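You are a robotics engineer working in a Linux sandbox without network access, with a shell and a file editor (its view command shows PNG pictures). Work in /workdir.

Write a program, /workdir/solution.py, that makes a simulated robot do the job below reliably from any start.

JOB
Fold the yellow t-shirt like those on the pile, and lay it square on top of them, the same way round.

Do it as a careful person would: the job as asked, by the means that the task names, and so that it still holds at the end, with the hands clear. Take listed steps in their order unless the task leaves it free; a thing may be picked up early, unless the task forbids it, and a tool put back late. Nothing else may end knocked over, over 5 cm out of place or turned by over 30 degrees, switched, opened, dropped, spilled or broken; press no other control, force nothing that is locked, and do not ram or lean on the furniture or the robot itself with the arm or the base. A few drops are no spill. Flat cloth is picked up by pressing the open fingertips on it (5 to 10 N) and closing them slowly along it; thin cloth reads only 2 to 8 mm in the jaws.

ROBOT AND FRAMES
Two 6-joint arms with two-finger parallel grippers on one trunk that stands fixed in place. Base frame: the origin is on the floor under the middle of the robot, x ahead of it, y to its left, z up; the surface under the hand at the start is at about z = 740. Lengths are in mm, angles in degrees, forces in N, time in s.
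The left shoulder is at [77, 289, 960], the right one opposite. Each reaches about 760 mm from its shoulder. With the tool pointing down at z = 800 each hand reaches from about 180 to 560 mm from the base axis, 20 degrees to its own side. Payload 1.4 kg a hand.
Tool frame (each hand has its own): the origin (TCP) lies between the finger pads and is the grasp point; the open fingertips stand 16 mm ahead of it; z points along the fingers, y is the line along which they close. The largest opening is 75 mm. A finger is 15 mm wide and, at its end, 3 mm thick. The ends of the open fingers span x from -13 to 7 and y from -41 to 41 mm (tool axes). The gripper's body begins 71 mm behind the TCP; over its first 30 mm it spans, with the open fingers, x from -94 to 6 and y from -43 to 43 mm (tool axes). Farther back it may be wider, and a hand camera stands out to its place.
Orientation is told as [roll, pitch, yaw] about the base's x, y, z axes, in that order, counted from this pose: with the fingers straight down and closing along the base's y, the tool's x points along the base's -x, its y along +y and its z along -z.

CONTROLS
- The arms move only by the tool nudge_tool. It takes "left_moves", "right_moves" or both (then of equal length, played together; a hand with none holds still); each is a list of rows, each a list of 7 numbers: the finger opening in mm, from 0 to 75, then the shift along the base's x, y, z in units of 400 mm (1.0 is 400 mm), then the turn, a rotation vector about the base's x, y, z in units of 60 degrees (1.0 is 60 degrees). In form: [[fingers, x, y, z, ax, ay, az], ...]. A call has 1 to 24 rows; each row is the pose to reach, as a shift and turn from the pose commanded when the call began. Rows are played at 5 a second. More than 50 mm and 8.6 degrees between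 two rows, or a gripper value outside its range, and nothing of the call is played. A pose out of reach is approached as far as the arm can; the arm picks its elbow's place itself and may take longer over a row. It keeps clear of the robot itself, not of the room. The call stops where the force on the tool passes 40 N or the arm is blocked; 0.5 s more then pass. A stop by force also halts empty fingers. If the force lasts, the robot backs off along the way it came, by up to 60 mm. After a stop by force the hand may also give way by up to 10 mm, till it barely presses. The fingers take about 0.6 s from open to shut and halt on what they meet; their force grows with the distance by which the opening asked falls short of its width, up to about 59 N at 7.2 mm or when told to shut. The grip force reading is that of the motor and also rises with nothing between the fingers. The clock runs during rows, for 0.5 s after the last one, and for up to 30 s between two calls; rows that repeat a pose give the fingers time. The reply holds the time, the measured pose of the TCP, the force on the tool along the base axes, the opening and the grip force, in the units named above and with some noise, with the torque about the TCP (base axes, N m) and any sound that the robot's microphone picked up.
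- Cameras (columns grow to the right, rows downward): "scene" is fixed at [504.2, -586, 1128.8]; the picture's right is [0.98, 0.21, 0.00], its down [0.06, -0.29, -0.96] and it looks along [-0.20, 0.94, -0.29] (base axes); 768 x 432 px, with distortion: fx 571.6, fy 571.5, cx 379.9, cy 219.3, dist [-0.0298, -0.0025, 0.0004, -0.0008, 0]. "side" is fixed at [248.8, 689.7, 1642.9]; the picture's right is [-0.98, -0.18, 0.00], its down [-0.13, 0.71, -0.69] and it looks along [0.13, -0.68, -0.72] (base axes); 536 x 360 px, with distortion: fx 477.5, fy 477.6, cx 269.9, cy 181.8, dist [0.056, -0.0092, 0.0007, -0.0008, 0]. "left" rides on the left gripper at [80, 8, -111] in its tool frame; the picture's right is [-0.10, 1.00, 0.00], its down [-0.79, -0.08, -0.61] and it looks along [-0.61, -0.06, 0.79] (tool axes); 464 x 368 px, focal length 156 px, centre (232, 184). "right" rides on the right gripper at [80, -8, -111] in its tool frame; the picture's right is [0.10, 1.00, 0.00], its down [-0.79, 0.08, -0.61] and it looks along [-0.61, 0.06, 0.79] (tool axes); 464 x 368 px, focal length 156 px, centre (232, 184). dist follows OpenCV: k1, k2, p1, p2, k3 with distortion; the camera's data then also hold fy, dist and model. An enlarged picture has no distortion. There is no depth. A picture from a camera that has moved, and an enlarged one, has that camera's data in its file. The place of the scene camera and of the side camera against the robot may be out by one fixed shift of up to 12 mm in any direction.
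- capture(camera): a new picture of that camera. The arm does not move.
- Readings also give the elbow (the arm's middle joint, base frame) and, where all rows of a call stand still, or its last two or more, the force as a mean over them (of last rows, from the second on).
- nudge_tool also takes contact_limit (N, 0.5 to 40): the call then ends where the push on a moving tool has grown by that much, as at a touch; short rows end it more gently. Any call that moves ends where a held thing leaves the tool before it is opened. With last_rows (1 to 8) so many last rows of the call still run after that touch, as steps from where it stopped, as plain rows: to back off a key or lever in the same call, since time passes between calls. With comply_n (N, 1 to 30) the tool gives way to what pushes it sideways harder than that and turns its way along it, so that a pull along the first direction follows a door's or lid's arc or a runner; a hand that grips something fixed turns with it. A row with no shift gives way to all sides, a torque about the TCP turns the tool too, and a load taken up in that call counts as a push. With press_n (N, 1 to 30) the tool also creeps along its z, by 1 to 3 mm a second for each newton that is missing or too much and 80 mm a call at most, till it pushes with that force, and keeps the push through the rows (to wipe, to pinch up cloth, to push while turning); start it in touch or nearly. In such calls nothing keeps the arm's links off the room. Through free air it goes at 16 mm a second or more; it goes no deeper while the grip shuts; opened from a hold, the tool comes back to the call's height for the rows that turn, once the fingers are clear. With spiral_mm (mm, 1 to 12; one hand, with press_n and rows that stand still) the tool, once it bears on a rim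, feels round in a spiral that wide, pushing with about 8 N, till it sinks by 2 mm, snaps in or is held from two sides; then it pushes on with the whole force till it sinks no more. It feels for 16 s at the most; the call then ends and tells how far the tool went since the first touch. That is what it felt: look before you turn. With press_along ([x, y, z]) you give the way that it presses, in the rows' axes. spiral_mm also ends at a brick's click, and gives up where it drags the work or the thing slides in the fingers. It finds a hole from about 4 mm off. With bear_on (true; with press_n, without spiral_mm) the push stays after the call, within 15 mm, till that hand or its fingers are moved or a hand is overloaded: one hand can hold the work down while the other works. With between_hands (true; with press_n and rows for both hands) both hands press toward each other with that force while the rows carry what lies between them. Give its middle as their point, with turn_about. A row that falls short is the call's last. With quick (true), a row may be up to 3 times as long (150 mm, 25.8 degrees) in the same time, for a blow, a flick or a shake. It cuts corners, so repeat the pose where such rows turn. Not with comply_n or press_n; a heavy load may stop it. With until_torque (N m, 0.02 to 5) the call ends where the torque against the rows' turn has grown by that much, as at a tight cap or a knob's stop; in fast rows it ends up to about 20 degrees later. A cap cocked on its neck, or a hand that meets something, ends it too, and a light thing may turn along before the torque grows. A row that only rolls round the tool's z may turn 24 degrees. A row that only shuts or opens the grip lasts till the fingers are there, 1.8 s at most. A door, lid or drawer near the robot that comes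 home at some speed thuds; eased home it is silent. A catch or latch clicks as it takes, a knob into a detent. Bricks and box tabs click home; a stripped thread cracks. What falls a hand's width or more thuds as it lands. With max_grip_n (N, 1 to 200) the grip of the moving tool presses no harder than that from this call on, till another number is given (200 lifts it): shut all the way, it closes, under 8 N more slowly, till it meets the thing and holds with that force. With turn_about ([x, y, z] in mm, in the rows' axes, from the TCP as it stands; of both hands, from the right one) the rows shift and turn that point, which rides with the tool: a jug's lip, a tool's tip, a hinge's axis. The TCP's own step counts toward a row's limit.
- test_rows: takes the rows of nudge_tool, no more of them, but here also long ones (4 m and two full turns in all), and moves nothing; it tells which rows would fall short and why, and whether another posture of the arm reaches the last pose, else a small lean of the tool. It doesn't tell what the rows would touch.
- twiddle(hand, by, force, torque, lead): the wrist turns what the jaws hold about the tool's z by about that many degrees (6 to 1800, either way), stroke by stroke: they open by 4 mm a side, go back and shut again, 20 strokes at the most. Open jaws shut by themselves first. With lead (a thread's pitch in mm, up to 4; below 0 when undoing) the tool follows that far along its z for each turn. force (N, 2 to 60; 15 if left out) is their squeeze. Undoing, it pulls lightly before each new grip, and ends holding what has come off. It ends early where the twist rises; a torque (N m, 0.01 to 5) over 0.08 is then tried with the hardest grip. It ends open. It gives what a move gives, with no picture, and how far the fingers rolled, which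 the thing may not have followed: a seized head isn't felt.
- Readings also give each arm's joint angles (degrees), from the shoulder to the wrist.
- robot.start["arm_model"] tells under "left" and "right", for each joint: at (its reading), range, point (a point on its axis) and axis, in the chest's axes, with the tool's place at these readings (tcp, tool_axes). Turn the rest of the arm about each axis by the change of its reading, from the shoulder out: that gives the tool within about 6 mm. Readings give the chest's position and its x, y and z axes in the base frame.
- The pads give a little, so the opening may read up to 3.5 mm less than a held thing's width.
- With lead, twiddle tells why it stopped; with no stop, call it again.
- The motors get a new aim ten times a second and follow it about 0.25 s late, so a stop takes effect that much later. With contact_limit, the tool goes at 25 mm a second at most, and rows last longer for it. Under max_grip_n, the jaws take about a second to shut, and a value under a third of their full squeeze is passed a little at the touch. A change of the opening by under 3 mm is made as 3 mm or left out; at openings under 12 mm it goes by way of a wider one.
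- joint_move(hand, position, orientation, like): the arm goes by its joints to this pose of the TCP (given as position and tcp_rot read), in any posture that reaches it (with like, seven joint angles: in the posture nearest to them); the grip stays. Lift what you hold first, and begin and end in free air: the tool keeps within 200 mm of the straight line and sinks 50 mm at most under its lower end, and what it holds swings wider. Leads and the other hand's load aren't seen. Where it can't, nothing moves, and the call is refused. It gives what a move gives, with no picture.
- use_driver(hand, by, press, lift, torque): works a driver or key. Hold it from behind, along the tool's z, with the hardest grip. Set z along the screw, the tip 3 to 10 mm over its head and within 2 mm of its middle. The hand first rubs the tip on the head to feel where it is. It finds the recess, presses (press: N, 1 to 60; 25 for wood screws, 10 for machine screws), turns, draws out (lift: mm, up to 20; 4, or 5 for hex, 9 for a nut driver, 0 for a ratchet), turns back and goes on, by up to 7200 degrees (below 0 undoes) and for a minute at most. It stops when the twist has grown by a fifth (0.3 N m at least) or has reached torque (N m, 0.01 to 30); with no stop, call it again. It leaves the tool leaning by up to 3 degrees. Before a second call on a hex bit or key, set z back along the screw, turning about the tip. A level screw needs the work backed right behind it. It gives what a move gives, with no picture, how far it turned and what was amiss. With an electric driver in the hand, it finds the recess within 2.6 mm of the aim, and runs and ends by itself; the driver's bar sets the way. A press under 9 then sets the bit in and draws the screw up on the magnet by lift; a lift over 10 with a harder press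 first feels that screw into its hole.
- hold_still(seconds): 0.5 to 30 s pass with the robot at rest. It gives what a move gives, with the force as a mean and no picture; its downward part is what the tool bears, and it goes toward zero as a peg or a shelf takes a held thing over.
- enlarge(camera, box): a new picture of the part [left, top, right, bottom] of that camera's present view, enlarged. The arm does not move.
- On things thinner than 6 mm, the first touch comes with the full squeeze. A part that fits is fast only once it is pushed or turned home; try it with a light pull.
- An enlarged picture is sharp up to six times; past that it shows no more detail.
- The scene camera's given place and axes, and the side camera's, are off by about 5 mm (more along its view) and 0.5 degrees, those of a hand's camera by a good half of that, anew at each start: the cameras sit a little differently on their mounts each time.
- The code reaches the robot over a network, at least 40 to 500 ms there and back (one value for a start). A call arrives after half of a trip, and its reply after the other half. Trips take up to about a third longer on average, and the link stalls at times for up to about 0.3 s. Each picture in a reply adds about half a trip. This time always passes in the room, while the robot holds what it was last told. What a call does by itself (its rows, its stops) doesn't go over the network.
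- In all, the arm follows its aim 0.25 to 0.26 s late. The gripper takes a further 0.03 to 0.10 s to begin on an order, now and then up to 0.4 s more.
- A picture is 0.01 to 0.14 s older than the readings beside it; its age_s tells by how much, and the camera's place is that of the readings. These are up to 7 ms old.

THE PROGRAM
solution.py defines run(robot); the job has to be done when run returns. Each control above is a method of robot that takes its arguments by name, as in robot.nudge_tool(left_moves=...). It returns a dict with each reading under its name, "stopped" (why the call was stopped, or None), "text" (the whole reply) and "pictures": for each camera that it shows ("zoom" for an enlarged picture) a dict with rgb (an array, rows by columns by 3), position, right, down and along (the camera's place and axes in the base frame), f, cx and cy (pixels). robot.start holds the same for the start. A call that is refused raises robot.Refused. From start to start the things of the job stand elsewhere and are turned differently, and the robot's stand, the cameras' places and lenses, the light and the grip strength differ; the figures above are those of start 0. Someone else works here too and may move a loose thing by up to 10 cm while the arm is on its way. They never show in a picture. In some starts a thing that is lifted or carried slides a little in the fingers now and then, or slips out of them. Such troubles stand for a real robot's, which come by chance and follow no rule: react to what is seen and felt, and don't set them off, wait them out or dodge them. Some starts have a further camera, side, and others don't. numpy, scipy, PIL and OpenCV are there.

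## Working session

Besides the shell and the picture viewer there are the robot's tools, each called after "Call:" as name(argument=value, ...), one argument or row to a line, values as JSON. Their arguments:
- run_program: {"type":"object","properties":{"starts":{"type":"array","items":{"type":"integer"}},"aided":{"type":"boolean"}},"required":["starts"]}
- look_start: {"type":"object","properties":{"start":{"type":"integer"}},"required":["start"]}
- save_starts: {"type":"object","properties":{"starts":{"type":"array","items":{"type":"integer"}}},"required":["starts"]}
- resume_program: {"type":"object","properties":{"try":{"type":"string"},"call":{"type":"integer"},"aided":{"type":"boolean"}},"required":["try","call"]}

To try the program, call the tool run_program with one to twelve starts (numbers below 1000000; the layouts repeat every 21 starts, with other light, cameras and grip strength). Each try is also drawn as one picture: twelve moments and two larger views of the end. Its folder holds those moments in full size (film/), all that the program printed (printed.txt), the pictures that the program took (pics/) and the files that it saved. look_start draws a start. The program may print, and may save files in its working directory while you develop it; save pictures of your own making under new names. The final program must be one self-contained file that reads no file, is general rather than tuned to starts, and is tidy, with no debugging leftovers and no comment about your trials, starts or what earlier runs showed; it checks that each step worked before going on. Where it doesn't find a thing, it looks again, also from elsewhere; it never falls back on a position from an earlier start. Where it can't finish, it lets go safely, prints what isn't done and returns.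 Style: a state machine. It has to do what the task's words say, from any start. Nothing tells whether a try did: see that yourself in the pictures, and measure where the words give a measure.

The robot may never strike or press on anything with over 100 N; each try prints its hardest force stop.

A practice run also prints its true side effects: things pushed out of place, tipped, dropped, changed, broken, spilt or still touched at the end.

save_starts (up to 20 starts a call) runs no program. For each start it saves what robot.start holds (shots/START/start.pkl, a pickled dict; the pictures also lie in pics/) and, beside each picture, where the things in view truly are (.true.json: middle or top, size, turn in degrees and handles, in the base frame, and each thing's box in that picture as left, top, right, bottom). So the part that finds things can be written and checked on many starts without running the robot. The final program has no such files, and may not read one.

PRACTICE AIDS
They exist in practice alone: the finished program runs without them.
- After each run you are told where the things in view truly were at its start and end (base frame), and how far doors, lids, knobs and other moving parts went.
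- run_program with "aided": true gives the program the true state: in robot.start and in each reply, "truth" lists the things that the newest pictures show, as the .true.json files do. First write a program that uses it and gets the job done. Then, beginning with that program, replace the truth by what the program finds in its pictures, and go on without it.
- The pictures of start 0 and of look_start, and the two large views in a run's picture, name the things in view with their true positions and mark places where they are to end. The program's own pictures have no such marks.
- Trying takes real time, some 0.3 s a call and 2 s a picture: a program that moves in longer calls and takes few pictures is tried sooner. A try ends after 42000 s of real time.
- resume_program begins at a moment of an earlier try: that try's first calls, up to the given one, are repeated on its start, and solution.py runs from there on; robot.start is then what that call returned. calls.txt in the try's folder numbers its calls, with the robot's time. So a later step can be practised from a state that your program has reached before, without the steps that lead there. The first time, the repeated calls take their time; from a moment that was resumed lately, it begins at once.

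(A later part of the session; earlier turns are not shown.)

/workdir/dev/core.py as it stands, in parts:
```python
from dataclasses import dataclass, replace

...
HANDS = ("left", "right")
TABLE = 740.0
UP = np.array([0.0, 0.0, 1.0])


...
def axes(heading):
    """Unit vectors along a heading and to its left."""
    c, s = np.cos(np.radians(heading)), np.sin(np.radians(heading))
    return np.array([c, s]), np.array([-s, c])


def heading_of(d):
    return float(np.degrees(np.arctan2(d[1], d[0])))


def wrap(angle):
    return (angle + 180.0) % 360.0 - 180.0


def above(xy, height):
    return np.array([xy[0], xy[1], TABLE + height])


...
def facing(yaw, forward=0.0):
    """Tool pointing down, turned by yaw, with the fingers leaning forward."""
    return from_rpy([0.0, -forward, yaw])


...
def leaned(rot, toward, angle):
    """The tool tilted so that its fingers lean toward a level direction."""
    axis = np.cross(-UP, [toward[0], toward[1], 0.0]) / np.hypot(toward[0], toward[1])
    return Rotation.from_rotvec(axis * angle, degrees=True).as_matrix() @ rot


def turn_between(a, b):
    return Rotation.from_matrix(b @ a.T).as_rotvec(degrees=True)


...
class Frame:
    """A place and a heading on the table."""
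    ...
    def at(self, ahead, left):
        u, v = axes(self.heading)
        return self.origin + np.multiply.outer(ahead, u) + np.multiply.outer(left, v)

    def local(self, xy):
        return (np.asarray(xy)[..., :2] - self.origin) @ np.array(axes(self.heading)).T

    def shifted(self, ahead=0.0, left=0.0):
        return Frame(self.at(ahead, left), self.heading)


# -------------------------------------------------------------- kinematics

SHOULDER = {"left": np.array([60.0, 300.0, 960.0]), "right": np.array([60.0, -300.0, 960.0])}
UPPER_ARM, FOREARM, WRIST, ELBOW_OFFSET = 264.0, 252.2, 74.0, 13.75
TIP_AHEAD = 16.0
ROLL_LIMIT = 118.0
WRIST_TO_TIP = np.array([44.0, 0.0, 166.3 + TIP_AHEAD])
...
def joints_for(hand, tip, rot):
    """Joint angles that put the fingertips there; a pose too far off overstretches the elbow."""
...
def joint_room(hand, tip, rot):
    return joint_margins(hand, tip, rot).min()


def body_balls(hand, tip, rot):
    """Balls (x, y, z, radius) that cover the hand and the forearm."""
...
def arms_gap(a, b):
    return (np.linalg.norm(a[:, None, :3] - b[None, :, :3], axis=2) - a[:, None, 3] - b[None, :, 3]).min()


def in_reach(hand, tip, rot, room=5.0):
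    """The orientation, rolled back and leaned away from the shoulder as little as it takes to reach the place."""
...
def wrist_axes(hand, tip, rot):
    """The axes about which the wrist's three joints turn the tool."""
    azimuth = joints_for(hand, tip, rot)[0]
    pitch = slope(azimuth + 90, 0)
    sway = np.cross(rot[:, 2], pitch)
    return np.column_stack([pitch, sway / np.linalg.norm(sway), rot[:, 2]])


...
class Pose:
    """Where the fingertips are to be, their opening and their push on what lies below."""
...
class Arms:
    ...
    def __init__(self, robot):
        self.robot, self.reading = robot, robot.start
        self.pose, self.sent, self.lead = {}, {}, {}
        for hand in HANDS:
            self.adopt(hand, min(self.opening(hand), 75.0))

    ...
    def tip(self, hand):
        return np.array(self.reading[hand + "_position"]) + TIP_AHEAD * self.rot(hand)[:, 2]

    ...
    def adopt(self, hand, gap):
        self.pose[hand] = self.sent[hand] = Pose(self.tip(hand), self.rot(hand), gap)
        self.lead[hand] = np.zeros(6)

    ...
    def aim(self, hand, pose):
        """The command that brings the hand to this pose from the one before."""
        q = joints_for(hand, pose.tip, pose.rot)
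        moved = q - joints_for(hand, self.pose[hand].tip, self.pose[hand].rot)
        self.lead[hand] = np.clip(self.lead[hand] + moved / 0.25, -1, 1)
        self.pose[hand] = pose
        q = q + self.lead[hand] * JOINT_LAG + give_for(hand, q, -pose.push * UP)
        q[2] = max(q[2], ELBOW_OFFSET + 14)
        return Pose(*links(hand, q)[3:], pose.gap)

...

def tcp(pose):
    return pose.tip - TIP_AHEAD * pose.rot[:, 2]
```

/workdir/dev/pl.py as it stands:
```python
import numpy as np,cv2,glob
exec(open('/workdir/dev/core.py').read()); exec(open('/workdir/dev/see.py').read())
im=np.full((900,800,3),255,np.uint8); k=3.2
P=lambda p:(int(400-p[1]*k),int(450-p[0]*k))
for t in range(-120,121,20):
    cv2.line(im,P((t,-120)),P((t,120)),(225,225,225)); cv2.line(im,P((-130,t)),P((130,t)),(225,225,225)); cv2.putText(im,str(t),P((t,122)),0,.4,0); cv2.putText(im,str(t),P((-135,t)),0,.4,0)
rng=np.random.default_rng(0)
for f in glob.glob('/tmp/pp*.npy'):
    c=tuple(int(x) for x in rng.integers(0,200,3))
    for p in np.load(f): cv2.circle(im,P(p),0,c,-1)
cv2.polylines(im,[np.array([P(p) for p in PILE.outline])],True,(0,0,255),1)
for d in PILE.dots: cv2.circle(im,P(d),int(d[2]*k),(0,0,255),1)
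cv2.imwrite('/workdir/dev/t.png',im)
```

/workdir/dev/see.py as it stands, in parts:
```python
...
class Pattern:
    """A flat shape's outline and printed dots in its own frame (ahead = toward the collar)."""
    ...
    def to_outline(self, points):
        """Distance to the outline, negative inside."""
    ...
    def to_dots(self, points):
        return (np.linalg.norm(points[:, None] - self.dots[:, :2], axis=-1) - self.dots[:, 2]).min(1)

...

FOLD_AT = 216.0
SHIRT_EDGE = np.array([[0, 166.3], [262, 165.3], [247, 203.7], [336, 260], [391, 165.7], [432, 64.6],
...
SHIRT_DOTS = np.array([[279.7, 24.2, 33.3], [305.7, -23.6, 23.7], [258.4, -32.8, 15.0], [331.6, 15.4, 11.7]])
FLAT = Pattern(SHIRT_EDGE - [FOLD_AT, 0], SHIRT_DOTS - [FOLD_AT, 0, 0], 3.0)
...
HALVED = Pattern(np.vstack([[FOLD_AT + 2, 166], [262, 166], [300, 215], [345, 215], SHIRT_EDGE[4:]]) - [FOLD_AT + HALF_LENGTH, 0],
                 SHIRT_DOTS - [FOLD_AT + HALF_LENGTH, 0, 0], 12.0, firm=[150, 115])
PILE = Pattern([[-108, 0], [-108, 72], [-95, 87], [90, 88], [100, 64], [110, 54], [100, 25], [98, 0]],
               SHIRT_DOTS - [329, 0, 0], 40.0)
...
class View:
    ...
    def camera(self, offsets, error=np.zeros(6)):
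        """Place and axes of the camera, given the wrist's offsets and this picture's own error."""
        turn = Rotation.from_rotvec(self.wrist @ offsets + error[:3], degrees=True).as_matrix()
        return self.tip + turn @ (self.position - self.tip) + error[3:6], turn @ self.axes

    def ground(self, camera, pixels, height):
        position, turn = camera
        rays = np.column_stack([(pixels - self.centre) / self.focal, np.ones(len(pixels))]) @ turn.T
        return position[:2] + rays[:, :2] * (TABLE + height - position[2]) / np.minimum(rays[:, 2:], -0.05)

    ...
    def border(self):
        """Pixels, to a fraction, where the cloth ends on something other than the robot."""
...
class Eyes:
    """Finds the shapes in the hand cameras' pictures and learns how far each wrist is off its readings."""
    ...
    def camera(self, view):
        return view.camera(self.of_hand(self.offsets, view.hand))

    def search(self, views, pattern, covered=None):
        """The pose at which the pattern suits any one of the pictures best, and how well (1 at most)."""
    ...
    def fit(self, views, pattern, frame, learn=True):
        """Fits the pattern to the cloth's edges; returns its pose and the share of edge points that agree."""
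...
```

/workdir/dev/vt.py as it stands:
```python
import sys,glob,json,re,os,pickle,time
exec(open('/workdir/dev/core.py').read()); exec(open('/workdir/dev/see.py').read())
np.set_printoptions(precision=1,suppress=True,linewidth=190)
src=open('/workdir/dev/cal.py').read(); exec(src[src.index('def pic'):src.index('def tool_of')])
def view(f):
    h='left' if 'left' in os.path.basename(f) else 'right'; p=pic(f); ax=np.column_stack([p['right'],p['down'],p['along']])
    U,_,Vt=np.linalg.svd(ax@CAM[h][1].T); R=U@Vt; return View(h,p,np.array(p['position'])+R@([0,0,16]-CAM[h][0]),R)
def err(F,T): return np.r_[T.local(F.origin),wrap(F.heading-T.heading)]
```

View /workdir/dev/t.png

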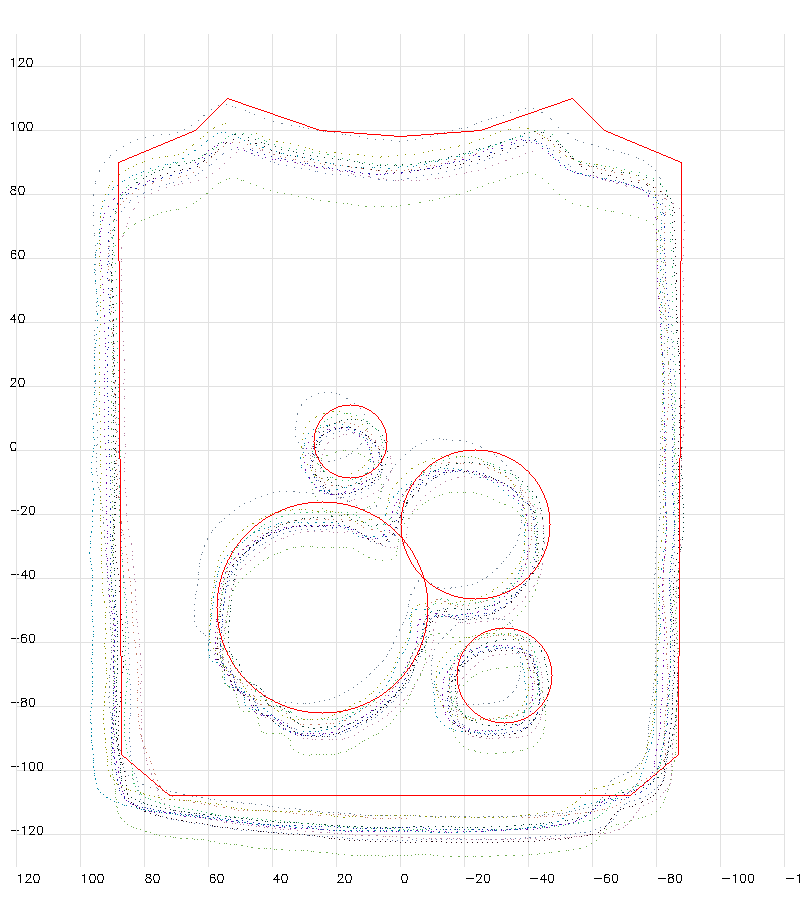

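```bash
cd /workdir; cat > dev/vt2.py <<'E'
exec(open('/workdir/dev/vt.py').read())
from numpy import array
for f in glob.glob('/tmp/pp*.npy'): os.remove(f)
data=[]
for s in (0,1,2,3,4,5,7,9,11,15,16,20):
    E=Eyes(); d=f'runs/011_start{s}/'
    V=[view(f) for f in sorted(glob.glob(d+'pics/00[0-3]_[lr]*.png'))]
    F,sc=E.search(V,FLAT); G,ag=E.fit(V,FLAT,F)
    if ag<.9: G,ag=E.fit(V,FLAT,G)
    L=[l for l in open(d+'log.txt') if l.startswith('pile want')][:2]; fs=sorted(glob.glob(d+'pics/0[23]?_right.png'))
    for l,f in zip(L,fs):
        n=[float(x) for x in re.findall(r'-?\d+\.?\d*',l)]; W=Frame(np.array(n[:2]),n[2]); T=Frame(W.at(*n[-3:-1]),n[2]+n[-1])
        v=view(f); cam=E.camera(v); px=v.border(); loc=T.local(v.ground(cam,px,40)); 
        # dots: similarity fit
        def res(x,p): return PILE.to_dots(Frame(x[:2],x[2]).local(p)*x[3])
        x=np.array([-5,3,0,1.]);
        for g in (14,8,4,2):
            k=np.abs(res(x,loc))<g; x=least_squares(res,x,args=(loc[k],),loss='soft_l1').x
        c=T.local(cam[0]); print(s,os.path.basename(f),'dots',x[:3],'%.3f'%x[3],'cam',c,round(cam[0][2]-740),k.sum())
        data.append((x,c,cam[0][2]-740))
        if k.sum()>100: np.save(f'/tmp/pp{s}_{len(data)}.npy',Frame(x[:2],x[2]).local(loc)*x[3])
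E
python3 dev/vt2.py; python3 dev/pl.py
```

```text
0 024_right.png dots [-4.1  8.   1.4] 1.045 cam [-110.1   69.6] 343 310
0 035_right.png dots [-5.   2.1  2.2] 1.016 cam [ -36.6 -107.8] 345 280
1 024_right.png dots [-4.6  0.1  0.6] 1.038 cam [-113.    76.6] 338 308
1 035_right.png dots [-2.8 -0.6  0.9] 1.019 cam [-61.2 -99.2] 346 289
2 024_right.png dots [-7.3  2.5  0.6] 1.039 cam [-97.5  65.3] 349 304
2 035_right.png dots [-7.2  4.6 -0.2] 1.028 cam [-88.4 -41.5] 349 333
3 024_right.png dots [-7.2  4.7  1.1] 1.044 cam [-108.5   38.9] 351 302
3 034_right.png dots [-5.6  7.6  2. ] 1.035 cam [-99.1 -17.7] 349 326
4 024_right.png dots [-2.6  5.4  0.2] 1.038 cam [-106.2   60.2] 343 303
4 035_right.png dots [-6.   3.5 -0.1] 1.024 cam [-90.3 -74.2] 347 310
5 024_right.png dots [ 3.2  7.3 -0.3] 1.018 cam [-135.6  -32.7] 334 329
5 033_right.png dots [-13.3  10.1  -0.5] 1.016 cam [-86.3 -96.9] 354 264
7 024_right.png dots [-8.9 -0.2  0.3] 1.032 cam [-108.2  -61.1] 344 323
7 033_right.png dots [-2.4 -2.7  1.2] 1.020 cam [  -6.4 -117.8] 344 271
9 024_right.png dots [-8.1  2.4  1.2] 1.040 cam [-122.    -2.7] 346 314
9 033_right.png dots [-4.8 -2.7  2. ] 1.029 cam [ -48.3 -107.1] 349 280
11 024_right.png dots [-3.1  2.1  0.4] 1.039 cam [-135.5    8.4] 337 324
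11 035_right.png dots [-8.1  2.8  1.1] 1.034 cam [-119.7  -83.2] 351 267
15 024_right.png dots [-6.5  5.4 -0.4] 1.044 cam [-105.3   95.3] 334 313
15 035_right.png dots [-4.5 -4.2  0.2] 1.021 cam [ -73.4 -104.3] 346 289
16 024_right.png dots [-4.8  3.6  1.7] 1.049 cam [-99.1 -65.6] 345 297
16 032_right.png dots [-6.5  4.1  2.4] 1.035 cam [  -4.7 -102.4] 349 266
20 024_right.png dots [-7.4  2.2  0.2] 1.029 cam [-120.    10.2] 348 311
20 033_right.png dots [-7.3 -0.6 -0. ] 1.015 cam [ -49.5 -101.6] 350 283
```

View /workdir/dev/t.png

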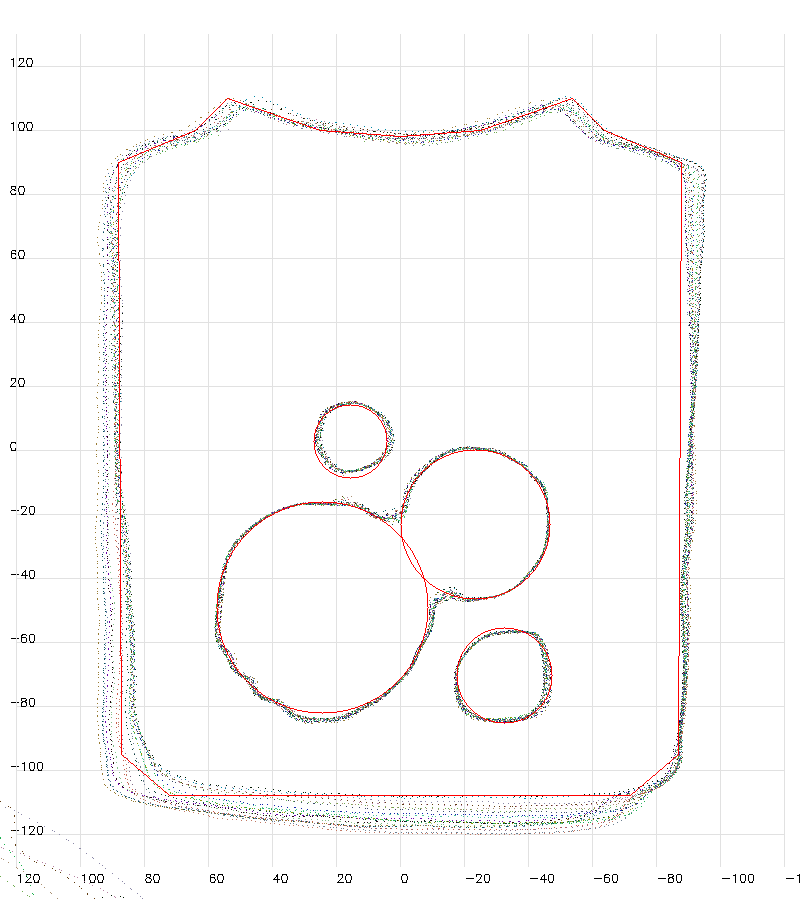

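```bash
cd /workdir; python3 - <<'E'
import re
s=open('dev/see.py').read()
a=s.index('PILE = Pattern'); b=s.index('\n\n',a)
s=s[:a]+'''PILE = Pattern([[-116, 0], [-113, 70], [-101, 88], [84, 91], [95, 61], [105, 51], [97, 27], [94, 0]],
               SHIRT_DOTS - [332.5, -1.5, 0], 33.0)'''+s[b:]
open('dev/see.py','w').write(s)
E
python3 dev/rw.py 4 495,135,-50,190,290,1.5,750 $(for s in 0 1 2 3 4 5 7 9 11 15 16 20; do echo 011_start$s:023_left; done); grep -h "^local" runs/011_start{0,1,2,3,4,5,7,9,11,15,16,20}/log.txt
```

```text
local [ 168.7  139.1  144.8  -82.3   88.  -171.7   89.8  172.7] [196.1   3.8]
local [ 165.9  146.7  147.1 -109.1   93.8 -164.9  106.7  166.3] [201.3 -14.9]
local [ 181.2  158.7  179.1 -134.7  107.4 -190.6   99.6  182.8] [204.7  11. ]
local [159.2 149.6  22.3  26.9 300.3  30.   71.1 175.3] [146.2 120.1]
local [177.6 174.7  -0.4 124.3 236.1 -15.4 117.4 190. ] [193.9 134.9]
local [ 146.7  154.9  177.1 -110.7  108.2 -167.8   91.9  181.4] [204.2   8.8]
local [ 140.3  162.9  143.9 -120.7  104.7 -176.7  100.7  170.1] [192.9  -0. ]
local [ 194.   133.5  137.9 -117.    88.8 -172.4   94.   165.2] [209.  -13.5]
local [ 181.9  175.   137.8  -84.3  121.9 -153.2  139.9  209. ] [209.   26.9]
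local [ 182.8  163.8  151.9  -83.1   71.3 -159.    98.8  183.4] [185.    1.4]
local [167.9 172.4  -5.2  98.3 242.6   0.1  98.9 174.2] [176.6 145.5]
local [ 148.2  170.7  136.8 -113.5  106.6 -157.3  134.6  171.6] [207.   9.]
```

View /workdir/dev/t.png

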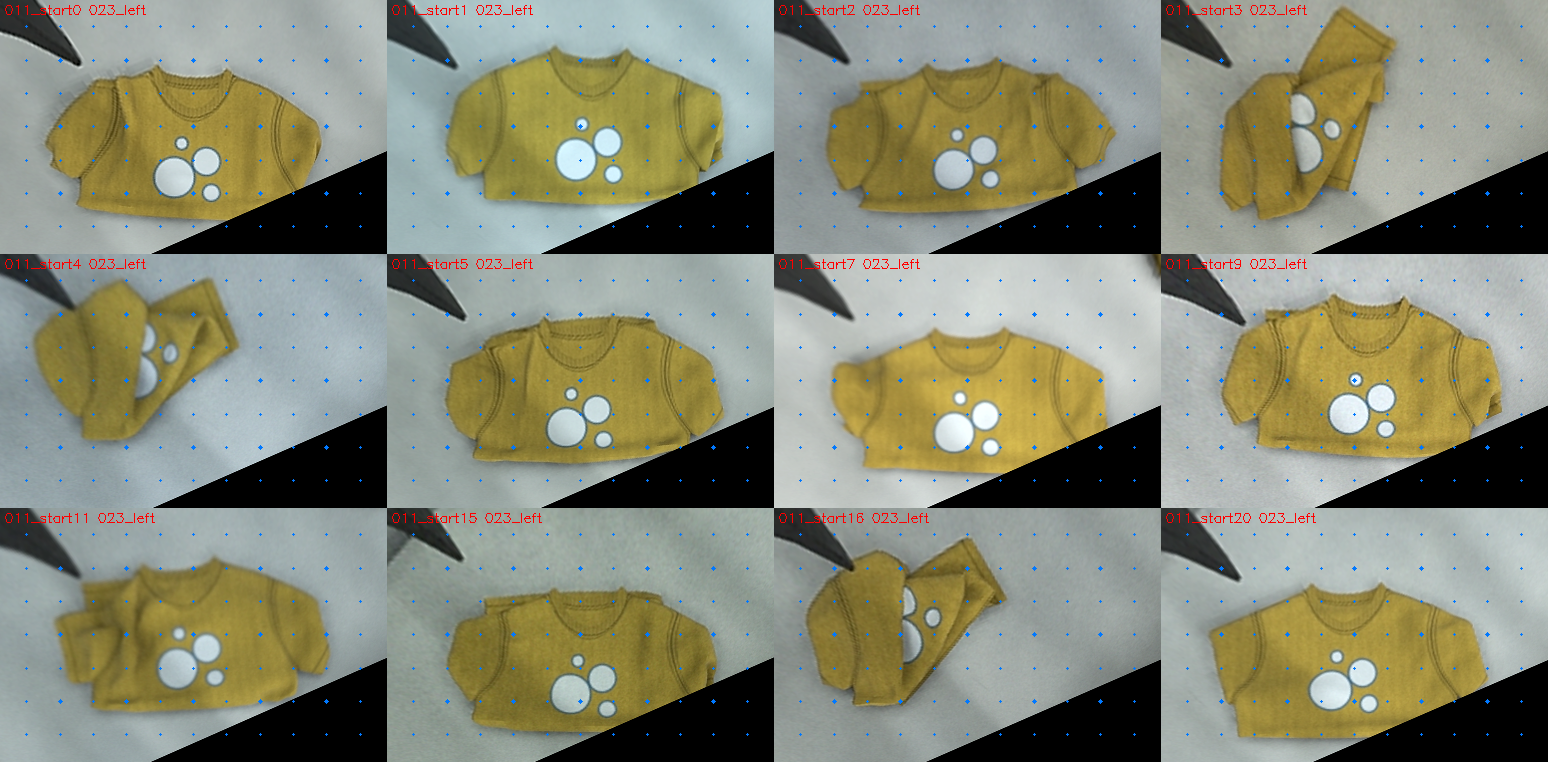

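```bash
cd /workdir; python3 - <<'E'
s=open('dev/core.py').read()
s=s.replace('''        self.pose, self.sent, self.lead = {}, {}, {}
        for hand''','''        self.pose, self.sent, self.lead = {}, {}, {}
        self.offsets = {hand: np.zeros(3) for hand in HANDS}
        for hand''')
s=s.replace('''        self.pose[hand] = self.sent[hand] = Pose(self.tip(hand), self.rot(hand), gap)
''','''        read = self.sent[hand] = Pose(self.tip(hand), self.rot(hand), gap)
        self.pose[hand] = replace(read, rot=off_by(hand, read, self.offsets[hand]))
''')
s=s.replace('''        q = joints_for(hand, pose.tip, pose.rot)
        moved = q - joints_for(hand, self.pose[hand].tip, self.pose[hand].rot)
''','''        before, q = (joints_for(hand, p.tip, off_by(hand, p, -self.offsets[hand])) for p in (self.pose[hand], pose))
        moved = q - before
''')
s=s.replace('''        self.lead[hand] = np.clip(self.lead[hand] + moved / 0.25, -1, 1)''','''        self.lead[hand] = np.clip(self.lead[hand] + (q - before) / 0.25, -1, 1)''').replace("        moved = q - before\n","")
s=s.replace('''def tcp(pose):''','''def off_by(hand, pose, offsets):
    """The pose's orientation with these angles added at the wrist."""
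    return Rotation.from_rotvec(wrist_axes(hand, pose.tip, pose.rot) @ offsets, degrees=True).as_matrix() @ pose.rot


def tcp(pose):''')
s=s.replace('''        return Frame(self.at(ahead, left), self.heading)
''','''        return Frame(self.at(ahead, left), self.heading)

    def toward(self, other, t):
        return Frame(self.origin + (other.origin - self.origin) * t,
                     self.heading + wrap(other.heading - self.heading) * t)

    def near(self, other, distance, angle):
        return np.linalg.norm(other.origin - self.origin) < distance and abs(wrap(other.heading - self.heading)) < angle
''')
s=s.replace('UP = np.array([0.0, 0.0, 1.0])','UP = np.array([0.0, 0.0, 1.0])\nSIDE = {"left": 1, "right": -1}')
open('dev/core.py','w').write(s)
s=open('dev/see.py').read()
s=s.replace('FOLD_AT = 216.0','FOLD_AT = 210.0')
open('dev/see.py','w').write(s)
E
cat > dev/plan.py <<'E'


# ------------------------------------------------------------ hand postures

def clear(poses, room=3.0, gap=30.0):
    """Whether the hands can take these poses without meeting a joint limit, the trunk or each other."""
    if any(joint_room(h, p.tip, p.rot) < room for h, p in poses.items()):
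        return False
    balls = [body_balls(h, p.tip, p.rot) for h, p in poses.items()]
    return min(map(crossbar_gap, balls)) > 15 and (len(balls) < 2 or arms_gap(*balls) > gap)


def reaching(hand, tip, rot, gap, push=0.0):
    return Pose(tip, in_reach(hand, tip, rot), gap, push)


def raised(hand, pose, height):
    return reaching(hand, pose.tip + height * UP, pose.rot, pose.gap)


def level(hand, tip, yaw, gap):
    """The reachable pose nearest to this yaw and to upright that has both fingertips equally low."""
    options = [(turn, forward) for turn in range(-40, 41, 4) for forward in range(0, 41, 4)]
    for turn, forward in sorted(options, key=lambda o: 2 * o[0] ** 2 + o[1] ** 2):
        if joint_room(hand, tip, facing(yaw + turn, forward)) >= 6:
            return Pose(tip, facing(yaw + turn, forward), gap)
    return None


def overlooking(hand, xy, height, swing=0.0):
    """A pose from which the hand's camera looks down on a place."""
    yaw = heading_of(xy - SHOULDER[hand][:2]) + swing
    return reaching(hand, above(xy - 20 * axes(yaw)[0], height), facing(yaw), 75.0)


# ------------------------------------------------------- pushing the pile

PILE_HALF = np.array([114.5, 94.5])
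PILE_RIM = PILE_HALF * np.array([[1, 1], [1, 0], [1, -1], [0, -1], [-1, -1], [-1, 0], [-1, 1], [0, 1]])
TIGHTEST_ARC = 110.0


@dataclass(frozen=True)
class Push:
    """A push square to one side of the pile, which takes it along an arc."""
    start: Frame
    direction: float
    chord: float
    turn: float

    def frame(self, t):
        way = axes(self.start.heading + self.direction + self.turn * t / 2)[0]
        part = t * np.sinc(self.turn * t / 360) / np.sinc(self.turn / 360)
        return Frame(self.start.origin + way * self.chord * part, self.start.heading + self.turn * t)

    def pose(self, t, backhand, lean, back=0.0):
        """The right hand's open fingers at the lower shirt, leaning in under what lies on it."""
        side = Frame(self.frame(t).origin, self.frame(t).heading + self.direction)
        depth = PILE_HALF[int(self.direction) // 90 % 2] + (7 if backhand else 11) + back
        off_centre = np.clip(-100 * self.turn / self.chord, -35, 35)
        rot = facing(side.heading + 180, -lean) if backhand else facing(side.heading, 26 + lean)
        return Pose(above(side.at(-depth, off_centre), 11), rot, 75.0)

    def grip(self, leans, free):
        """How the hand can make this push, or None; free tells whether places on the table are."""
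        if not all(free(self.frame(t).at(*PILE_RIM.T)) for t in (0.35, 0.7, 1)):
            return None
        for lean in leans:
            for backhand in (True, False):
                poses = (self.pose(t, backhand, lean, back) for t, back in ((0, 35), (1, 0), (0.5, 0), (1, 25)))
                if all(clear({"right": p}) and free(p.tip[None, :2]) for p in poses):
                    return backhand, lean
        return None


def push_pairs(start, goal):
    """Ways to the goal by one or two pushes, the best first, each with its cost."""
    sides, needed = np.arange(4) * 90.0, wrap(goal.heading - start.heading)
    side1, side2, turn1, chord1, short = (g.ravel() for g in np.meshgrid(
        sides, np.r_[sides, np.nan], np.arange(-80, 81, 8.0), np.arange(20, 330, 10.0), [0, -8, 8, -20, 20]))
    single = np.isnan(side2)
    turn2 = np.where(single, 0, needed - turn1 - short)
    rest = goal.origin - start.origin - (axes(start.heading + side1 + turn1 / 2)[0] * chord1).T
    way2 = axes(start.heading + turn1 + np.nan_to_num(side2) + turn2 / 2)[0].T
    chord2 = np.where(single, 0, np.maximum((rest * way2).sum(1), 20 + np.abs(np.radians(turn2)) * TIGHTEST_ARC))
    cost = (np.hypot(np.linalg.norm(rest - way2 * chord2[:, None], axis=1) / 10, (needed - turn1 - turn2) / 5)
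            + ~single + (chord1 + chord2) / 200)
    possible = (chord1 >= np.abs(np.radians(turn1)) * TIGHTEST_ARC) & (np.abs(turn2) <= 80) & ~(single & (short != 0))
    for i in np.flatnonzero(possible)[np.argsort(cost[possible])]:
        first = Push(start, side1[i], chord1[i], turn1[i])
        yield cost[i], [first] if single[i] else [first, Push(first.frame(1), side2[i], chord2[i], turn2[i])]


def next_push(start, goal, leans, free):
    """The first push of the best way that the hand can make, and its grip; None if none brings the pile nearer."""
    staying = np.hypot(np.linalg.norm(goal.origin - start.origin) / 10, wrap(goal.heading - start.heading) / 5)
    grips = {}
    for cost, (first, *others) in islice(push_pairs(start, goal), 4000):
        if cost > staying:
            break
        key = first.direction, first.chord, first.turn
        if key not in grips:
            grips[key] = first.grip(leans, free)
        if grips[key] and all(push.grip(leans, free) for push in others):
            return first, grips[key]
    return None
E
sed -i 's/^from dataclasses import dataclass, replace/from dataclasses import dataclass, replace\nfrom itertools import islice/' dev/core.py
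cat > dev/pt.py <<'E'
import time,sys
for f in ('core','see','plan'): exec(open(f'/workdir/dev/{f}.py').read())
np.set_printoptions(precision=0,suppress=True,linewidth=190)
L=[(457,-405,23),(476,-457,19),(332,-359,22),(376,-317,16),(360,-301,31),(550,-377,-20),(316,-347,15),(428,-309,-30),(451,-327,-1),(427,-303,1),(432,-445,8),(538,-248,9),(451,-305,-28),(383,-449,-30),(449,-394,6),(482,-487,19),(342,-310,-32),(463,-368,-27),(407,-446,5),(473,-472,11),(442,-390,-7)]
STAGE=Frame(np.array([415.,-190]),-60); H=Frame(np.array([470.,200]),-50)
def go(P,G,leans,free,tol):
    out=[]
    for k in range(4):
        if P.near(G,*tol): break
        t=time.time(); r=next_push(P,G,leans,free)
        if r is None: out.append('NONE'); break
        p,g=r; out.append(f'{p.direction:.0f}/{p.chord:.0f}/{p.turn:.0f}{"b" if g[0] else "f"}{g[1]}'+('!%.0f'%(time.time()-t) if time.time()-t>1.5 else '')); P=p.frame(1)
    return ' '.join(out)+f' -> {np.linalg.norm(P.origin-G.origin):.0f}/{wrap(P.heading-G.heading):.0f}'
if __name__=='__main__':
  for i,(x,y,h) in enumerate(L):
    P=Frame(np.array([x,y],float),h); edge=min(185,P.at(*PILE_RIM.T)[:,0].min()-15)
    f1=lambda p:p[:,0].min()>edge and HALVED.to_outline(H.local(p)).min()>15
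    print(i,'|',go(P,STAGE,(12,3),f1,(25,12)),'|',go(STAGE,P,(22,15),lambda p:p[:,0].min()>edge,(22,12)))
E
python3 dev/pt.py
```

```text
0 | NONE -> 219/83 | NONE -> 219/-83
1 | NONE -> 274/79 | 0/150/-16b22 0/110/56f15!2 NONE -> 83/-39
2 | 90/170/-48b3!2 NONE -> 77/34 | NONE -> 188/-82
3 | 90/80/-40b12 90/80/-24f3 0/20/-8b12 180/20/0b3 -> 24/4 | NONE -> 133/-76
4 | 90/110/-56b12 90/80/-16f3 0/60/-24b12 NONE -> 26/-5 | NONE -> 124/-91
5 | NONE -> 231/40 | 0/120/-8b22 0/110/48f15 -> 4/0
6 | 90/170/-40b3!3 NONE -> 85/35 | NONE -> 186/-75
7 | 90/80/-40f12!3 0/40/-16b12!2 0/120/-16b12 180/240/48b3 -> 26/6 | 0/50/-24b22 0/80/40b22 NONE -> 38/-14
8 | 90/220/16b12 270/130/-48b3 0/110/-48b3 180/150/24b3 -> 5/3 | 0/50/0b22 0/80/40f15!2 NONE -> 66/-19
9 | 90/100/-32b12 90/20/-8f12!2 NONE -> 49/21 | 0/90/24b22 NONE -> 67/-37
10 | 90/180/-16b3 90/80/-40f3 NONE -> 55/12 | NONE -> 256/-68
11 | NONE -> 136/69 | 0/20/8b22 0/120/56f15 -> 8/-5
12 | NONE -> 121/32 | 0/110/24b22 NONE -> 50/-8
13 | 90/180/24b12 90/80/-40f3 NONE -> 61/14 | NONE -> 261/-30
14 | 90/260/0b3 270/90/-40b3 0/110/-48b3 180/130/24b12 -> 4/2 | NONE -> 207/-66
15 | NONE -> 304/79 | 0/150/-16b22 0/140/72f15!2 NONE -> 118/-23
16 | 90/140/-24f3 180/30/0b3 -> 9/4 | NONE -> 140/-28
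17 | NONE -> 184/33 | 0/90/-24b22 0/90/32b22 0/20/8f22 NONE -> 28/-17
18 | 90/180/-16b12 90/80/-40f3 180/30/-8b3 NONE -> 31/1 | NONE -> 256/-65
19 | NONE -> 288/71 | 0/150/-16b22 0/110/56f15!2 NONE -> 94/-31
20 | 90/280/24b12!2 270/140/-56b3 0/150/-72b12 180/200/48b12 -> 6/-3 | 0/100/-8b22 0/80/40f15!2 NONE -> 87/-21
```

```bash
cd /workdir; for s in 0 2 3 7 8 9 14 4 5 11 20 17; do cat runs/010_start$s/log.txt | grep -v "^---" | sed 's/np.float64//g; s/array//g; s/gap=.*//' | cut -c1-170; done
```

```text
0 ('top', 4, 75)
start want [ 460. -406.] 25 got [(([-2.3,  2.2]), 750, -2), (([0., 0.]), 771, 0)]
   r tip=[ 460.6 -406.1  778.5] err=[-1.6 -1.8 -3.5] F=[-0.8, -1.5, 6.4] 
   r tip=[ 453.6 -468.1  779.7] err=[ 3.6  7.9 -2.3] F=[-8.4, 3.9, 3.5] 
after want [ 450. -476.] 0 got [(([ 1., 20.]), 750, 6), (([ 1., 12.]), 771, 8)]
2 ('top', 8, 75)
start want [ 335. -360.] 24 got [(([-2.3,  2.1]), 750, -2), (([0., 0.]), 771, 0)]
   r tip=[ 332.6 -359.5  775.1] err=[-4.5 -1.2 -6.9] F=[-0.2, -0.1, 8.0] 
   r tip=[ 325.2 -423.   776.8] err=[ 0.2  7.  -5.2] F=[-4.7, 4.2, 7.2] 
after want [ 325. -430.] -1 got [(([ 1.7, 15. ]), 750, 2), (([ 1.8, 10. ]), 771, 5)]
3 ('top', 14, 75)
start want [ 378. -323.] 19 got [(([0.1, 6.3]), 750, -3), (([0., 0.]), 771, 0)]
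   r tip=[ 377.2 -323.1  773.3] err=[-3.  -0.7 -8.7] F=[2.5, 0.6, 13.1] 
   r tip=[ 375.7 -373.4  776.4] err=[ 7.7 19.6 -5.6] F=[-3.0, 5.6, 11.9] 
after want [ 368. -393.] -6 got [(([ 0.2, 27.2]), 750, 7), (([-0.2, 21.1]), 771, 10)]
7 ('top', 2, 75)
start want [ 430. -318.] -27 got [(([-5.9,  7.1]), 750, -3), (([0., 0.]), 771, 0)]
   r tip=[ 429.1 -317.3  779.6] err=[-3.2 -0.8 -2.4] F=[2.0, -0.3, 4.6] 
   r tip=[ 419.  -384.8  779.2] err=[-1.   3.2 -2.8] F=[7.0, -0.7, 0.9] 
after want [ 420. -388.] -52 got [(([-24.5,   7.7]), 750, 18), (([-16.7,   2.9]), 771, 20)]
8 ('side', -30, 0)
start want [ 453. -330.] 1 got [(([-1.9,  3. ]), 750, -2), (([0., 0.]), 771, 0)]
lean [0, 0]
   r tip=[ 446.8 -200.1  746.1] err=[-3.9 -1.6 -1.9] F=[1.6, -0.4, 2.6] 
   r tip=[ 471.6 -365.7  747.8] err=[ 0.5  0.2 -0.2] F=[-9.2, 1.0, 1.2] 
out want [ 421.9 -454.7] -29 got [(([-4. ,  5.4]), 750, -5), (([1.1, 0.3]), 771, -3)]
lean [0, 0]
   r tip=[ 350.3 -564.4  744.5] err=[-3.   2.1 -3.5] F=[0.3, -1.8, 2.6] 
   r tip=[ 457.6 -433.1  748.2] err=[0.6 0.4 0.2] F=[-8.6, 2.9, 1.7] 
back want [ 460.6 -332.1] -2 got [(([ -0.1, -13.9]), 750, -2), (([ 1.8, -9.9]), 771, -1)]
9 ('side', -50, 0)
start want [ 426. -308.] 4 got [(([1.3, 4.9]), 750, -3), (([0., 0.]), 771, 0)]
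lean [0, 0]
   r tip=[ 414.4 -179.1  743.3] err=[-2.5 -2.3 -4.7] F=[1.5, -1.3, 1.8] 
   r tip=[ 456.2 -355.2  749.3] err=[ 2.4 -0.1  1.3] F=[-9.0, 0.6, 2.3] 
out want [ 380.9 -425.6] -46 got [(([-6.8,  5.4]), 750, -2), (([-1.1,  4.1]), 771, 0)]
lean [0, 0]
   r tip=[ 283.3 -509.9  743.7] err=[-5.1  3.5 -4.3] F=[0.3, -0.6, 1.9] 
   r tip=[ 437.9 -407.9  748.6] err=[ 2.6 -2.2  0.6] F=[-8.8, 1.3, 1.1] 
back want [ 428.1 -304.4] 4 got [(([-0.4, -3.6]), 750, -1), (([ 0.5, -5.7]), 771, 2)]
14 ('side', 0, 22)
start want [ 449. -402.] 9 got [(([1.3, 7.9]), 750, -3), (([0., 0.]), 771, 0)]
lean [0, 0]
   r tip=[ 425.1 -272.7  744.7] err=[-3.3 -0.6 -3.3] F=[1.0, -0.8, 2.5] 
   r tip=[ 496.5 -413.5  749.3] err=[-3.6 -0.3  1.3] F=[-8.7, 2.5, 1.9] 
out want [ 516.  -513.4] 9 got [(([-6. ,  6.5]), 750, -7), (([-6.8,  1.5]), 771, -4)]
lean [14, 0]
   r tip=[ 515.9 -640.7  755.1] err=[-4.5  3.3  7.1] F=[-8.1, 6.5, 6.3] 
   r tip=[ 457.3 -507.   742.7] err=[-1.5 -8.7 -5.3] F=[8.5, -6.3, -1.9] 
back want [ 450.  -397.2] 5 got [(([21.6, -5.7]), 750, -5), (([24.7, -5. ]), 771, -5)]
4 ('side', -45, 20)
start want [ 365. -300.] 33 got [(([-4.7,  1.9]), 750, -2), (([0., 0.]), 771, 0)]
lean [0, 0]
   r tip=[ 286.1 -189.9  744.3] err=[-7.3 -0.2 -3.7] F=[1.1, 0.4, 3.3] 
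   r tip=[ 450.7 -307.5  748.9] err=[0.3 2.4 0.9] F=[-8.0, 0.1, 1.9] 
out want [ 429.3 -409.2] -12 got [(([-21.6,   3.8]), 750, -4), (([-19.2,   2.3]), 771, -2)]
lean [0, 0]
   r tip=[ 375.2 -528.7  745. ] err=[-4.   1.9 -3. ] F=[0.8, -0.6, 2.6] 
   r tip=[ 405.1 -380.4  745.2] err=[ 2.3 -1.7 -2.8] F=[7.5, -3.2, -2.6] 
back want [ 350.5 -291.6] 31 got [(([25.8, -0.8]), 750, -14), (([24.4, -1.1]), 771, -10)]
5 ('hook',)
start want [ 551. -382.] -18 got [(([-2.5,  4.4]), 750, -2), (([0., 0.]), 771, 0)]
lean 42.0
   r tip=[ 727.4 -437.9  764.8] err=[ 5.7 -0.4 16.8] F=[-15.0, 3.3, 4.8] 
   r tip=[ 583.9 -392.4  753.8] err=[ 9.5 -2.8  5.8] F=[-9.7, 0.9, 2.0] 
after want [ 446.4 -348. ] -18 got [(([ 14.7, -11. ]), 750, 2), (([  2.4, -15. ]), 771, 7)]
11 ('hook',)
start want [ 539. -257.] 12 got [(([0.9, 9. ]), 750, -3), (([0., 0.]), 771, 0)]
lean 38.00000000000001
   r tip=[ 715.8 -217.8  753.7] err=[1.2 1.9 5.7] F=[-16.0, -2.5, 3.4] 
   r tip=[ 567.9 -248.8  744.9] err=[ 4.9  3.1 -3.1] F=[6.6, 1.3, -1.5] 
after want [ 431.4 -279.9] 12 got [(([17.2, 10.5]), 750, -4), (([0.8, 5.8]), 771, -4)]
20 ('corner', 25)
start want [ 444. -389.] -5 got [(([-1.9, -1.2]), 750, -2), (([0., 0.]), 771, 0)]
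   r tip=[ 327.8 -275.8  743.1] err=[-3.9  1.4 -4.9] F=[1.6, -1.8, 2.3] 
   r tip=[ 409.7 -411.6  749.3] err=[-3.6  4.8  1.3] F=[-8.5, 4.0, 2.5] 
after want [ 530.6 -455.4] 20 got [(([-1.9, 13.9]), 750, -2), (([10.4,  4.1]), 771, 5)]
17 ('corner', -25)
start want [ 465. -377.] -24 got [(([-5.5,  7.4]), 750, -3), (([0., 0.]), 771, 0)]
   r tip=[ 392.  -235.1  744.3] err=[-3.2 -0.3 -3.7] F=[0.7, -0.7, 2.8] 
   r tip=[ 475.9 -354.9  751. ] err=[0.3 6.5 3. ] F=[-8.0, 2.8, 1.9] 
after want [ 481.1 -484.9] -49 got [(([-7.2, 20.6]), 750, 5), (([10.4, 13.3]), 771, 11)]
```

```bash
cd /workdir; cat > dev/fs.py <<'E'
exec(open('/workdir/dev/pt.py').read().split("if __name__")[0])
def pair(f,ahead,left,z,ln,gap,tol=34):
    for apart in range(12,34,4):
        R={'left':facing(f.heading,apart),'right':facing(f.heading+180,apart)}
        ps={h:reaching(h,above(f.at(ahead[h],left),z),leaned(R[h],axes(f.heading)[1],ln),gap) for h in HANDS}
        if clear(ps,gap=tol):
            return max(np.linalg.norm(turn_between(ps[h].rot,leaned(R[h],axes(f.heading)[1],ln))) for h in HANDS),apart
    return 99,99
A={'left':-98,'right':78}
for hd in (-25,-35,-45,-55,-65,-80):
    print('heading',hd,'   y: ',list(range(-120,-341,-30)))
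    for x in (330,370,410,450,490):
        row=[]
        for y in range(-120,-341,-30):
            f=Frame(np.array([x,y],float),hd); r=[pair(f,A,*k,0) for k in ((-60,400,25),(90,240,20),(-85,54,15))]
            row.append('/'.join('%2.0f'%a for a,b in r)+':%d'%max(b for a,b in r) if max(r)[0]<99 else '    --     ')
        print(x,' | '.join(row))
E
python3 dev/fs.py
```

```text
heading -25    y:  [-120, -150, -180, -210, -240, -270, -300, -330]
330     --      |     --      |     --      |     --      |     --      |     --      |     --      |     --     
370 50/21/40:16 |     --      |     --      |     --      |     --      |     --      |     --      |     --     
410     --      |     --      |     --      |     --      |     --      |     --      |     --      |     --     
450 54/26/41:20 |     --      |     --      |     --      |     --      |     --      |     --      |     --     
490 56/30/42:20 | 60/28/46:12 | 64/31/50:12 | 70/33/54:12 | 68/37/58:20 | 99/40/61:28 |     --      |     --     
heading -35    y:  [-120, -150, -180, -210, -240, -270, -300, -330]
330     --      |     --      |     --      |     --      |     --      |     --      |     --      |     --     
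370     --      | 48/17/35:16 |     --      |     --      |     --      |     --      |     --      |     --     
410     --      |     --      |     --      |     --      |     --      |     --      |     --      |     --     
450 46/19/30:20 | 50/17/35:12 | 56/20/40:12 |     --      |     --      |     --      |     --      |     --     
490 48/19/31:12 | 52/20/35:12 | 58/22/39:12 | 62/26/44:12 | 68/30/48:12 | 70/36/52:16 |     --      |     --     
heading -45    y:  [-120, -150, -180, -210, -240, -270, -300, -330]
330     --      |     --      |     --      |     --      |     --      |     --      |     --      |     --     
370     --      |     --      | 46/10/30:12 |     --      |     --      |     --      |     --      |     --     
410 38/ 5/21:16 | 42/ 9/26:16 |     --      |     --      |     --      |     --      |     --      |     --     
450 38/ 9/21:16 | 44/10/26:16 | 48/14/29:12 | 54/20/34:12 | 58/24/39:12 | 64/30/44:12 | 68/34/48:12 |     --     
490 40/13/21:16 | 46/14/24:12 | 50/20/28:12 | 56/24/33:12 | 60/30/38:12 | 66/34/42:12 | 68/40/46:16 | 70/44/50:20
heading -55    y:  [-120, -150, -180, -210, -240, -270, -300, -330]
330     --      |     --      |     --      |     --      |     --      |     --      |     --      |     --     
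370     --      |     --      |     --      |     --      |     --      |     --      |     --      |     --     
410 30/ 0/ 8:16 | 34/ 4/14:16 | 40/ 8/20:16 | 44/14/24:12 |     --      |     --      |     --      |     --     
450 32/ 4/ 8:16 | 36/10/14:16 | 40/14/20:16 | 46/18/22:12 | 50/24/28:12 | 56/28/33:12 | 62/34/38:12 | 68/40/43:12
490 34/10/ 9:16 | 38/14/14:16 | 42/20/16:12 | 48/24/21:12 | 52/28/26:12 | 58/34/31:12 | 64/38/35:12 | 70/44/40:12
heading -65    y:  [-120, -150, -180, -210, -240, -270, -300, -330]
330     --      |     --      |     --      |     --      |     --      |     --      |     --      |     --     
370 22/ 0/ 0:16 | 26/ 0/ 0:16 | 32/ 4/ 8:16 | 36/10/16:16 | 40/14/23:16 |     --      |     --      |     --     
410 22/ 0/ 0:16 | 28/ 4/ 0:16 | 32/10/ 7:16 | 38/14/14:16 | 42/20/17:12 | 46/24/24:12 | 52/30/30:12 | 58/34/35:12
450 24/ 6/ 0:16 | 30/10/ 1:16 | 34/14/ 7:16 | 38/18/13:16 | 44/24/16:12 | 48/28/21:12 | 54/34/27:12 | 60/40/32:12
490 28/12/ 0:16 | 32/16/ 1:16 | 36/20/ 6:16 | 40/24/ 9:12 | 46/28/14:12 | 50/34/19:12 | 56/40/24:12 | 62/46/30:12
heading -80    y:  [-120, -150, -180, -210, -240, -270, -300, -330]
330     --      |     --      |     --      |     --      |     --      |     --      |     --      |     --     
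370 14/ 0/ 0:16 | 16/ 0/ 0:16 | 22/ 6/ 0:16 | 26/10/ 0:16 | 30/16/ 3:16 | 36/20/11:16 | 40/26/15:12 | 46/32/22:12
410 14/ 0/ 0:16 | 18/ 6/ 0:16 | 22/12/ 0:16 | 28/16/ 0:16 | 32/20/ 0:16 | 38/26/ 8:16 | 42/30/11:12 | 48/36/17:12
450 16/ 8/ 0:16 | 20/12/ 0:16 | 26/16/ 0:16 | 30/20/ 0:16 | 34/26/ 0:16 | 40/30/ 6:12 | 44/36/12:12 | 50/42/18:12
490 20/14/ 0:16 | 24/18/ 0:16 | 28/22/ 0:16 | 32/26/ 0:16 | 36/32/ 4:12 | 42/36/10:12 | 46/42/16:12 | 52/48/22:12
```

```bash
cd /workdir; python3 - <<'E'
s=open('dev/plan.py').read()
a=s.index('    def pose(self, t, backhand'); b=s.index('def push_pairs')
s=s[:a]+'''    def pose(self, t, backhand, back=0.0):
        """The right hand's open fingers at the lower shirt, leaning in under what lies on it where they can."""
        side = Frame(self.frame(t).origin, self.frame(t).heading + self.direction)
        depth = PILE_HALF[int(self.direction) // 90 % 2] + (7 if backhand else 11) + back
        tip = above(side.at(-depth, np.clip(-100 * self.turn / self.chord, -35, 35)), 11)
        for lean in (12, 6, 0, -5) + (-10, -15) * (back > 0):
            pose = Pose(tip, facing(side.heading + 180, -lean) if backhand else facing(side.heading, 26 + lean), 75.0)
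            if clear({"right": pose}):
                return pose
        return None

    def path(self, free, steps):
        """Poses from before the touch to after it, or None; free tells whether places on the table are."""
        if not all(free(self.frame(t).at(*PILE_RIM.T)) for t in (0.35, 0.7, 1)):
            return None
        stations = [(0, 32)] + [(t, 0) for t in np.linspace(0, 1, steps + 1)] + [(1, 22)]
        for backhand in (True, False):
            poses = list(takewhile(lambda p: p and free(p.tip[None, :2]),
                                   (self.pose(t, backhand, back) for t, back in stations)))
            if len(poses) == len(stations):
                return poses
        return None


'''+s[b:]
a=s.index('def next_push')
s=s[:a]+'''def next_push(start, goal, free):
    """The first push of the best way that the hand can make; None if none brings the pile nearer."""
    staying = np.hypot(np.linalg.norm(goal.origin - start.origin) / 10, wrap(goal.heading - start.heading) / 5)
    possible = {}
    for cost, (first, *others) in islice(push_pairs(start, goal), 6000):
        if cost > staying:
            break
        key = first.direction, first.chord, first.turn
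        if key not in possible:
            possible[key] = first.path(free, 2)
        if possible[key] and all(push.path(free, 2) for push in others) and first.path(free, 8):
            return first
    return None
'''
open('dev/plan.py','w').write(s)
s=open('dev/core.py').read().replace('import islice','import islice, takewhile'); open('dev/core.py','w').write(s)
s=open('dev/pt.py').read()
a=s.index('STAGE=')
s=s[:a]+'''STAGE=Frame(np.array([420.,-190]),-67); H=Frame(np.array([470.,200]),-50)
def go(P,G,free,tol):
    out=[]
    for k in range(4):
        if P.near(G,*tol): break
        t=time.time(); p=next_push(P,G,free)
        if p is None: out.append('NONE'); break
        out.append(f'{p.direction:.0f}/{p.chord:.0f}/{p.turn:.0f}'+('!%.0f'%(time.time()-t) if time.time()-t>1.5 else '')); P=p.frame(1)
    return ' '.join(out)+f' -> {np.linalg.norm(P.origin-G.origin):.0f}/{wrap(P.heading-G.heading):.0f}'
if __name__=='__main__':
  if len(sys.argv)>1: STAGE=Frame(np.array([float(a) for a in sys.argv[1:3]]),float(sys.argv[3]))
  for i,(x,y,h) in enumerate(L):
    P=Frame(np.array([x,y],float),h); edge=min(185,P.at(*PILE_RIM.T)[:,0].min()-15)
    f1=lambda p:p[:,0].min()>edge and HALVED.to_outline(H.local(p)).min()>15
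    lim=np.degrees(np.linalg.norm(P.origin-STAGE.origin)/200); D=Frame(STAGE.origin,h+np.clip(STAGE.heading-h,-lim,lim))
    print(i,'|',round(D.heading),go(D,STAGE,f1,(25,10)),'|',go(STAGE,P,lambda p:p[:,0].min()>edge,(22,12)))
'''
open('dev/pt.py','w').write(s)
E
python3 dev/pt.py
```

```text
0 | -39 180/40/-16 0/40/-8 -> 8/4 | 0/80/32 270/150/56 -> 6/-2
1 | -59  -> 0/8 | 0/150/24 270/150/64 -> 3/2
2 | -33 180/50/-24 0/50/-8 -> 14/2 | 180/60/16 270/230/72 -> 3/-1
3 | -23 180/50/-24 0/110/0 180/60/-24 -> 3/-4 | 90/20/8 270/150/72 -> 4/-3
4 | -5 180/70/-32 90/40/0 0/70/-32 -> 1/-2 | 180/70/24 270/170/72 -> 1/-2
5 | -67  -> 0/0 | 0/80/-8 0/150/56 -> 2/1
6 | -39 180/40/-16 0/40/-8 -> 8/4 | 270/170/80 180/30/0 -> 3/-2
7 | -64  -> 0/3 | 0/80/24 270/70/16 -> 4/3
8 | -41 180/40/-16 0/40/-8 -> 8/2 | 0/80/40 270/80/24 -> 3/-2
9 | -31 180/50/-24 0/50/-8 -> 14/4 | 0/70/32 270/110/32 90/40/8 -> 5/4
10 | -65  -> 0/2 | 0/90/32 270/190/40 -> 5/-3
11 | -29 0/50/-24 270/20/0 180/50/-16 -> 3/-2 | 0/140/72 -> 14/-4
12 | -62  -> 0/5 | 0/90/32 270/50/8 -> 2/1
13 | -67  -> 0/0 | 0/130/24 270/190/16 -> 4/3
14 | -53 180/30/-8 0/30/-8 -> 4/-2 | 0/80/40 270/150/32 -> 4/-1
15 | -67  -> 0/0 | 0/140/32 270/180/56 -> 10/2
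16 | -67  -> 0/0 | 0/30/8 270/130/24 -> 6/-3
17 | -67  -> 0/0 | 0/140/32 270/80/8 -> 4/0
18 | -67  -> 0/0 | 0/130/8 270/160/64 -> 2/0
19 | -67  -> 0/0 | 0/120/40 270/200/40 -> 6/2
20 | -65  -> 0/2 | 0/120/24 270/110/40 -> 4/4
```

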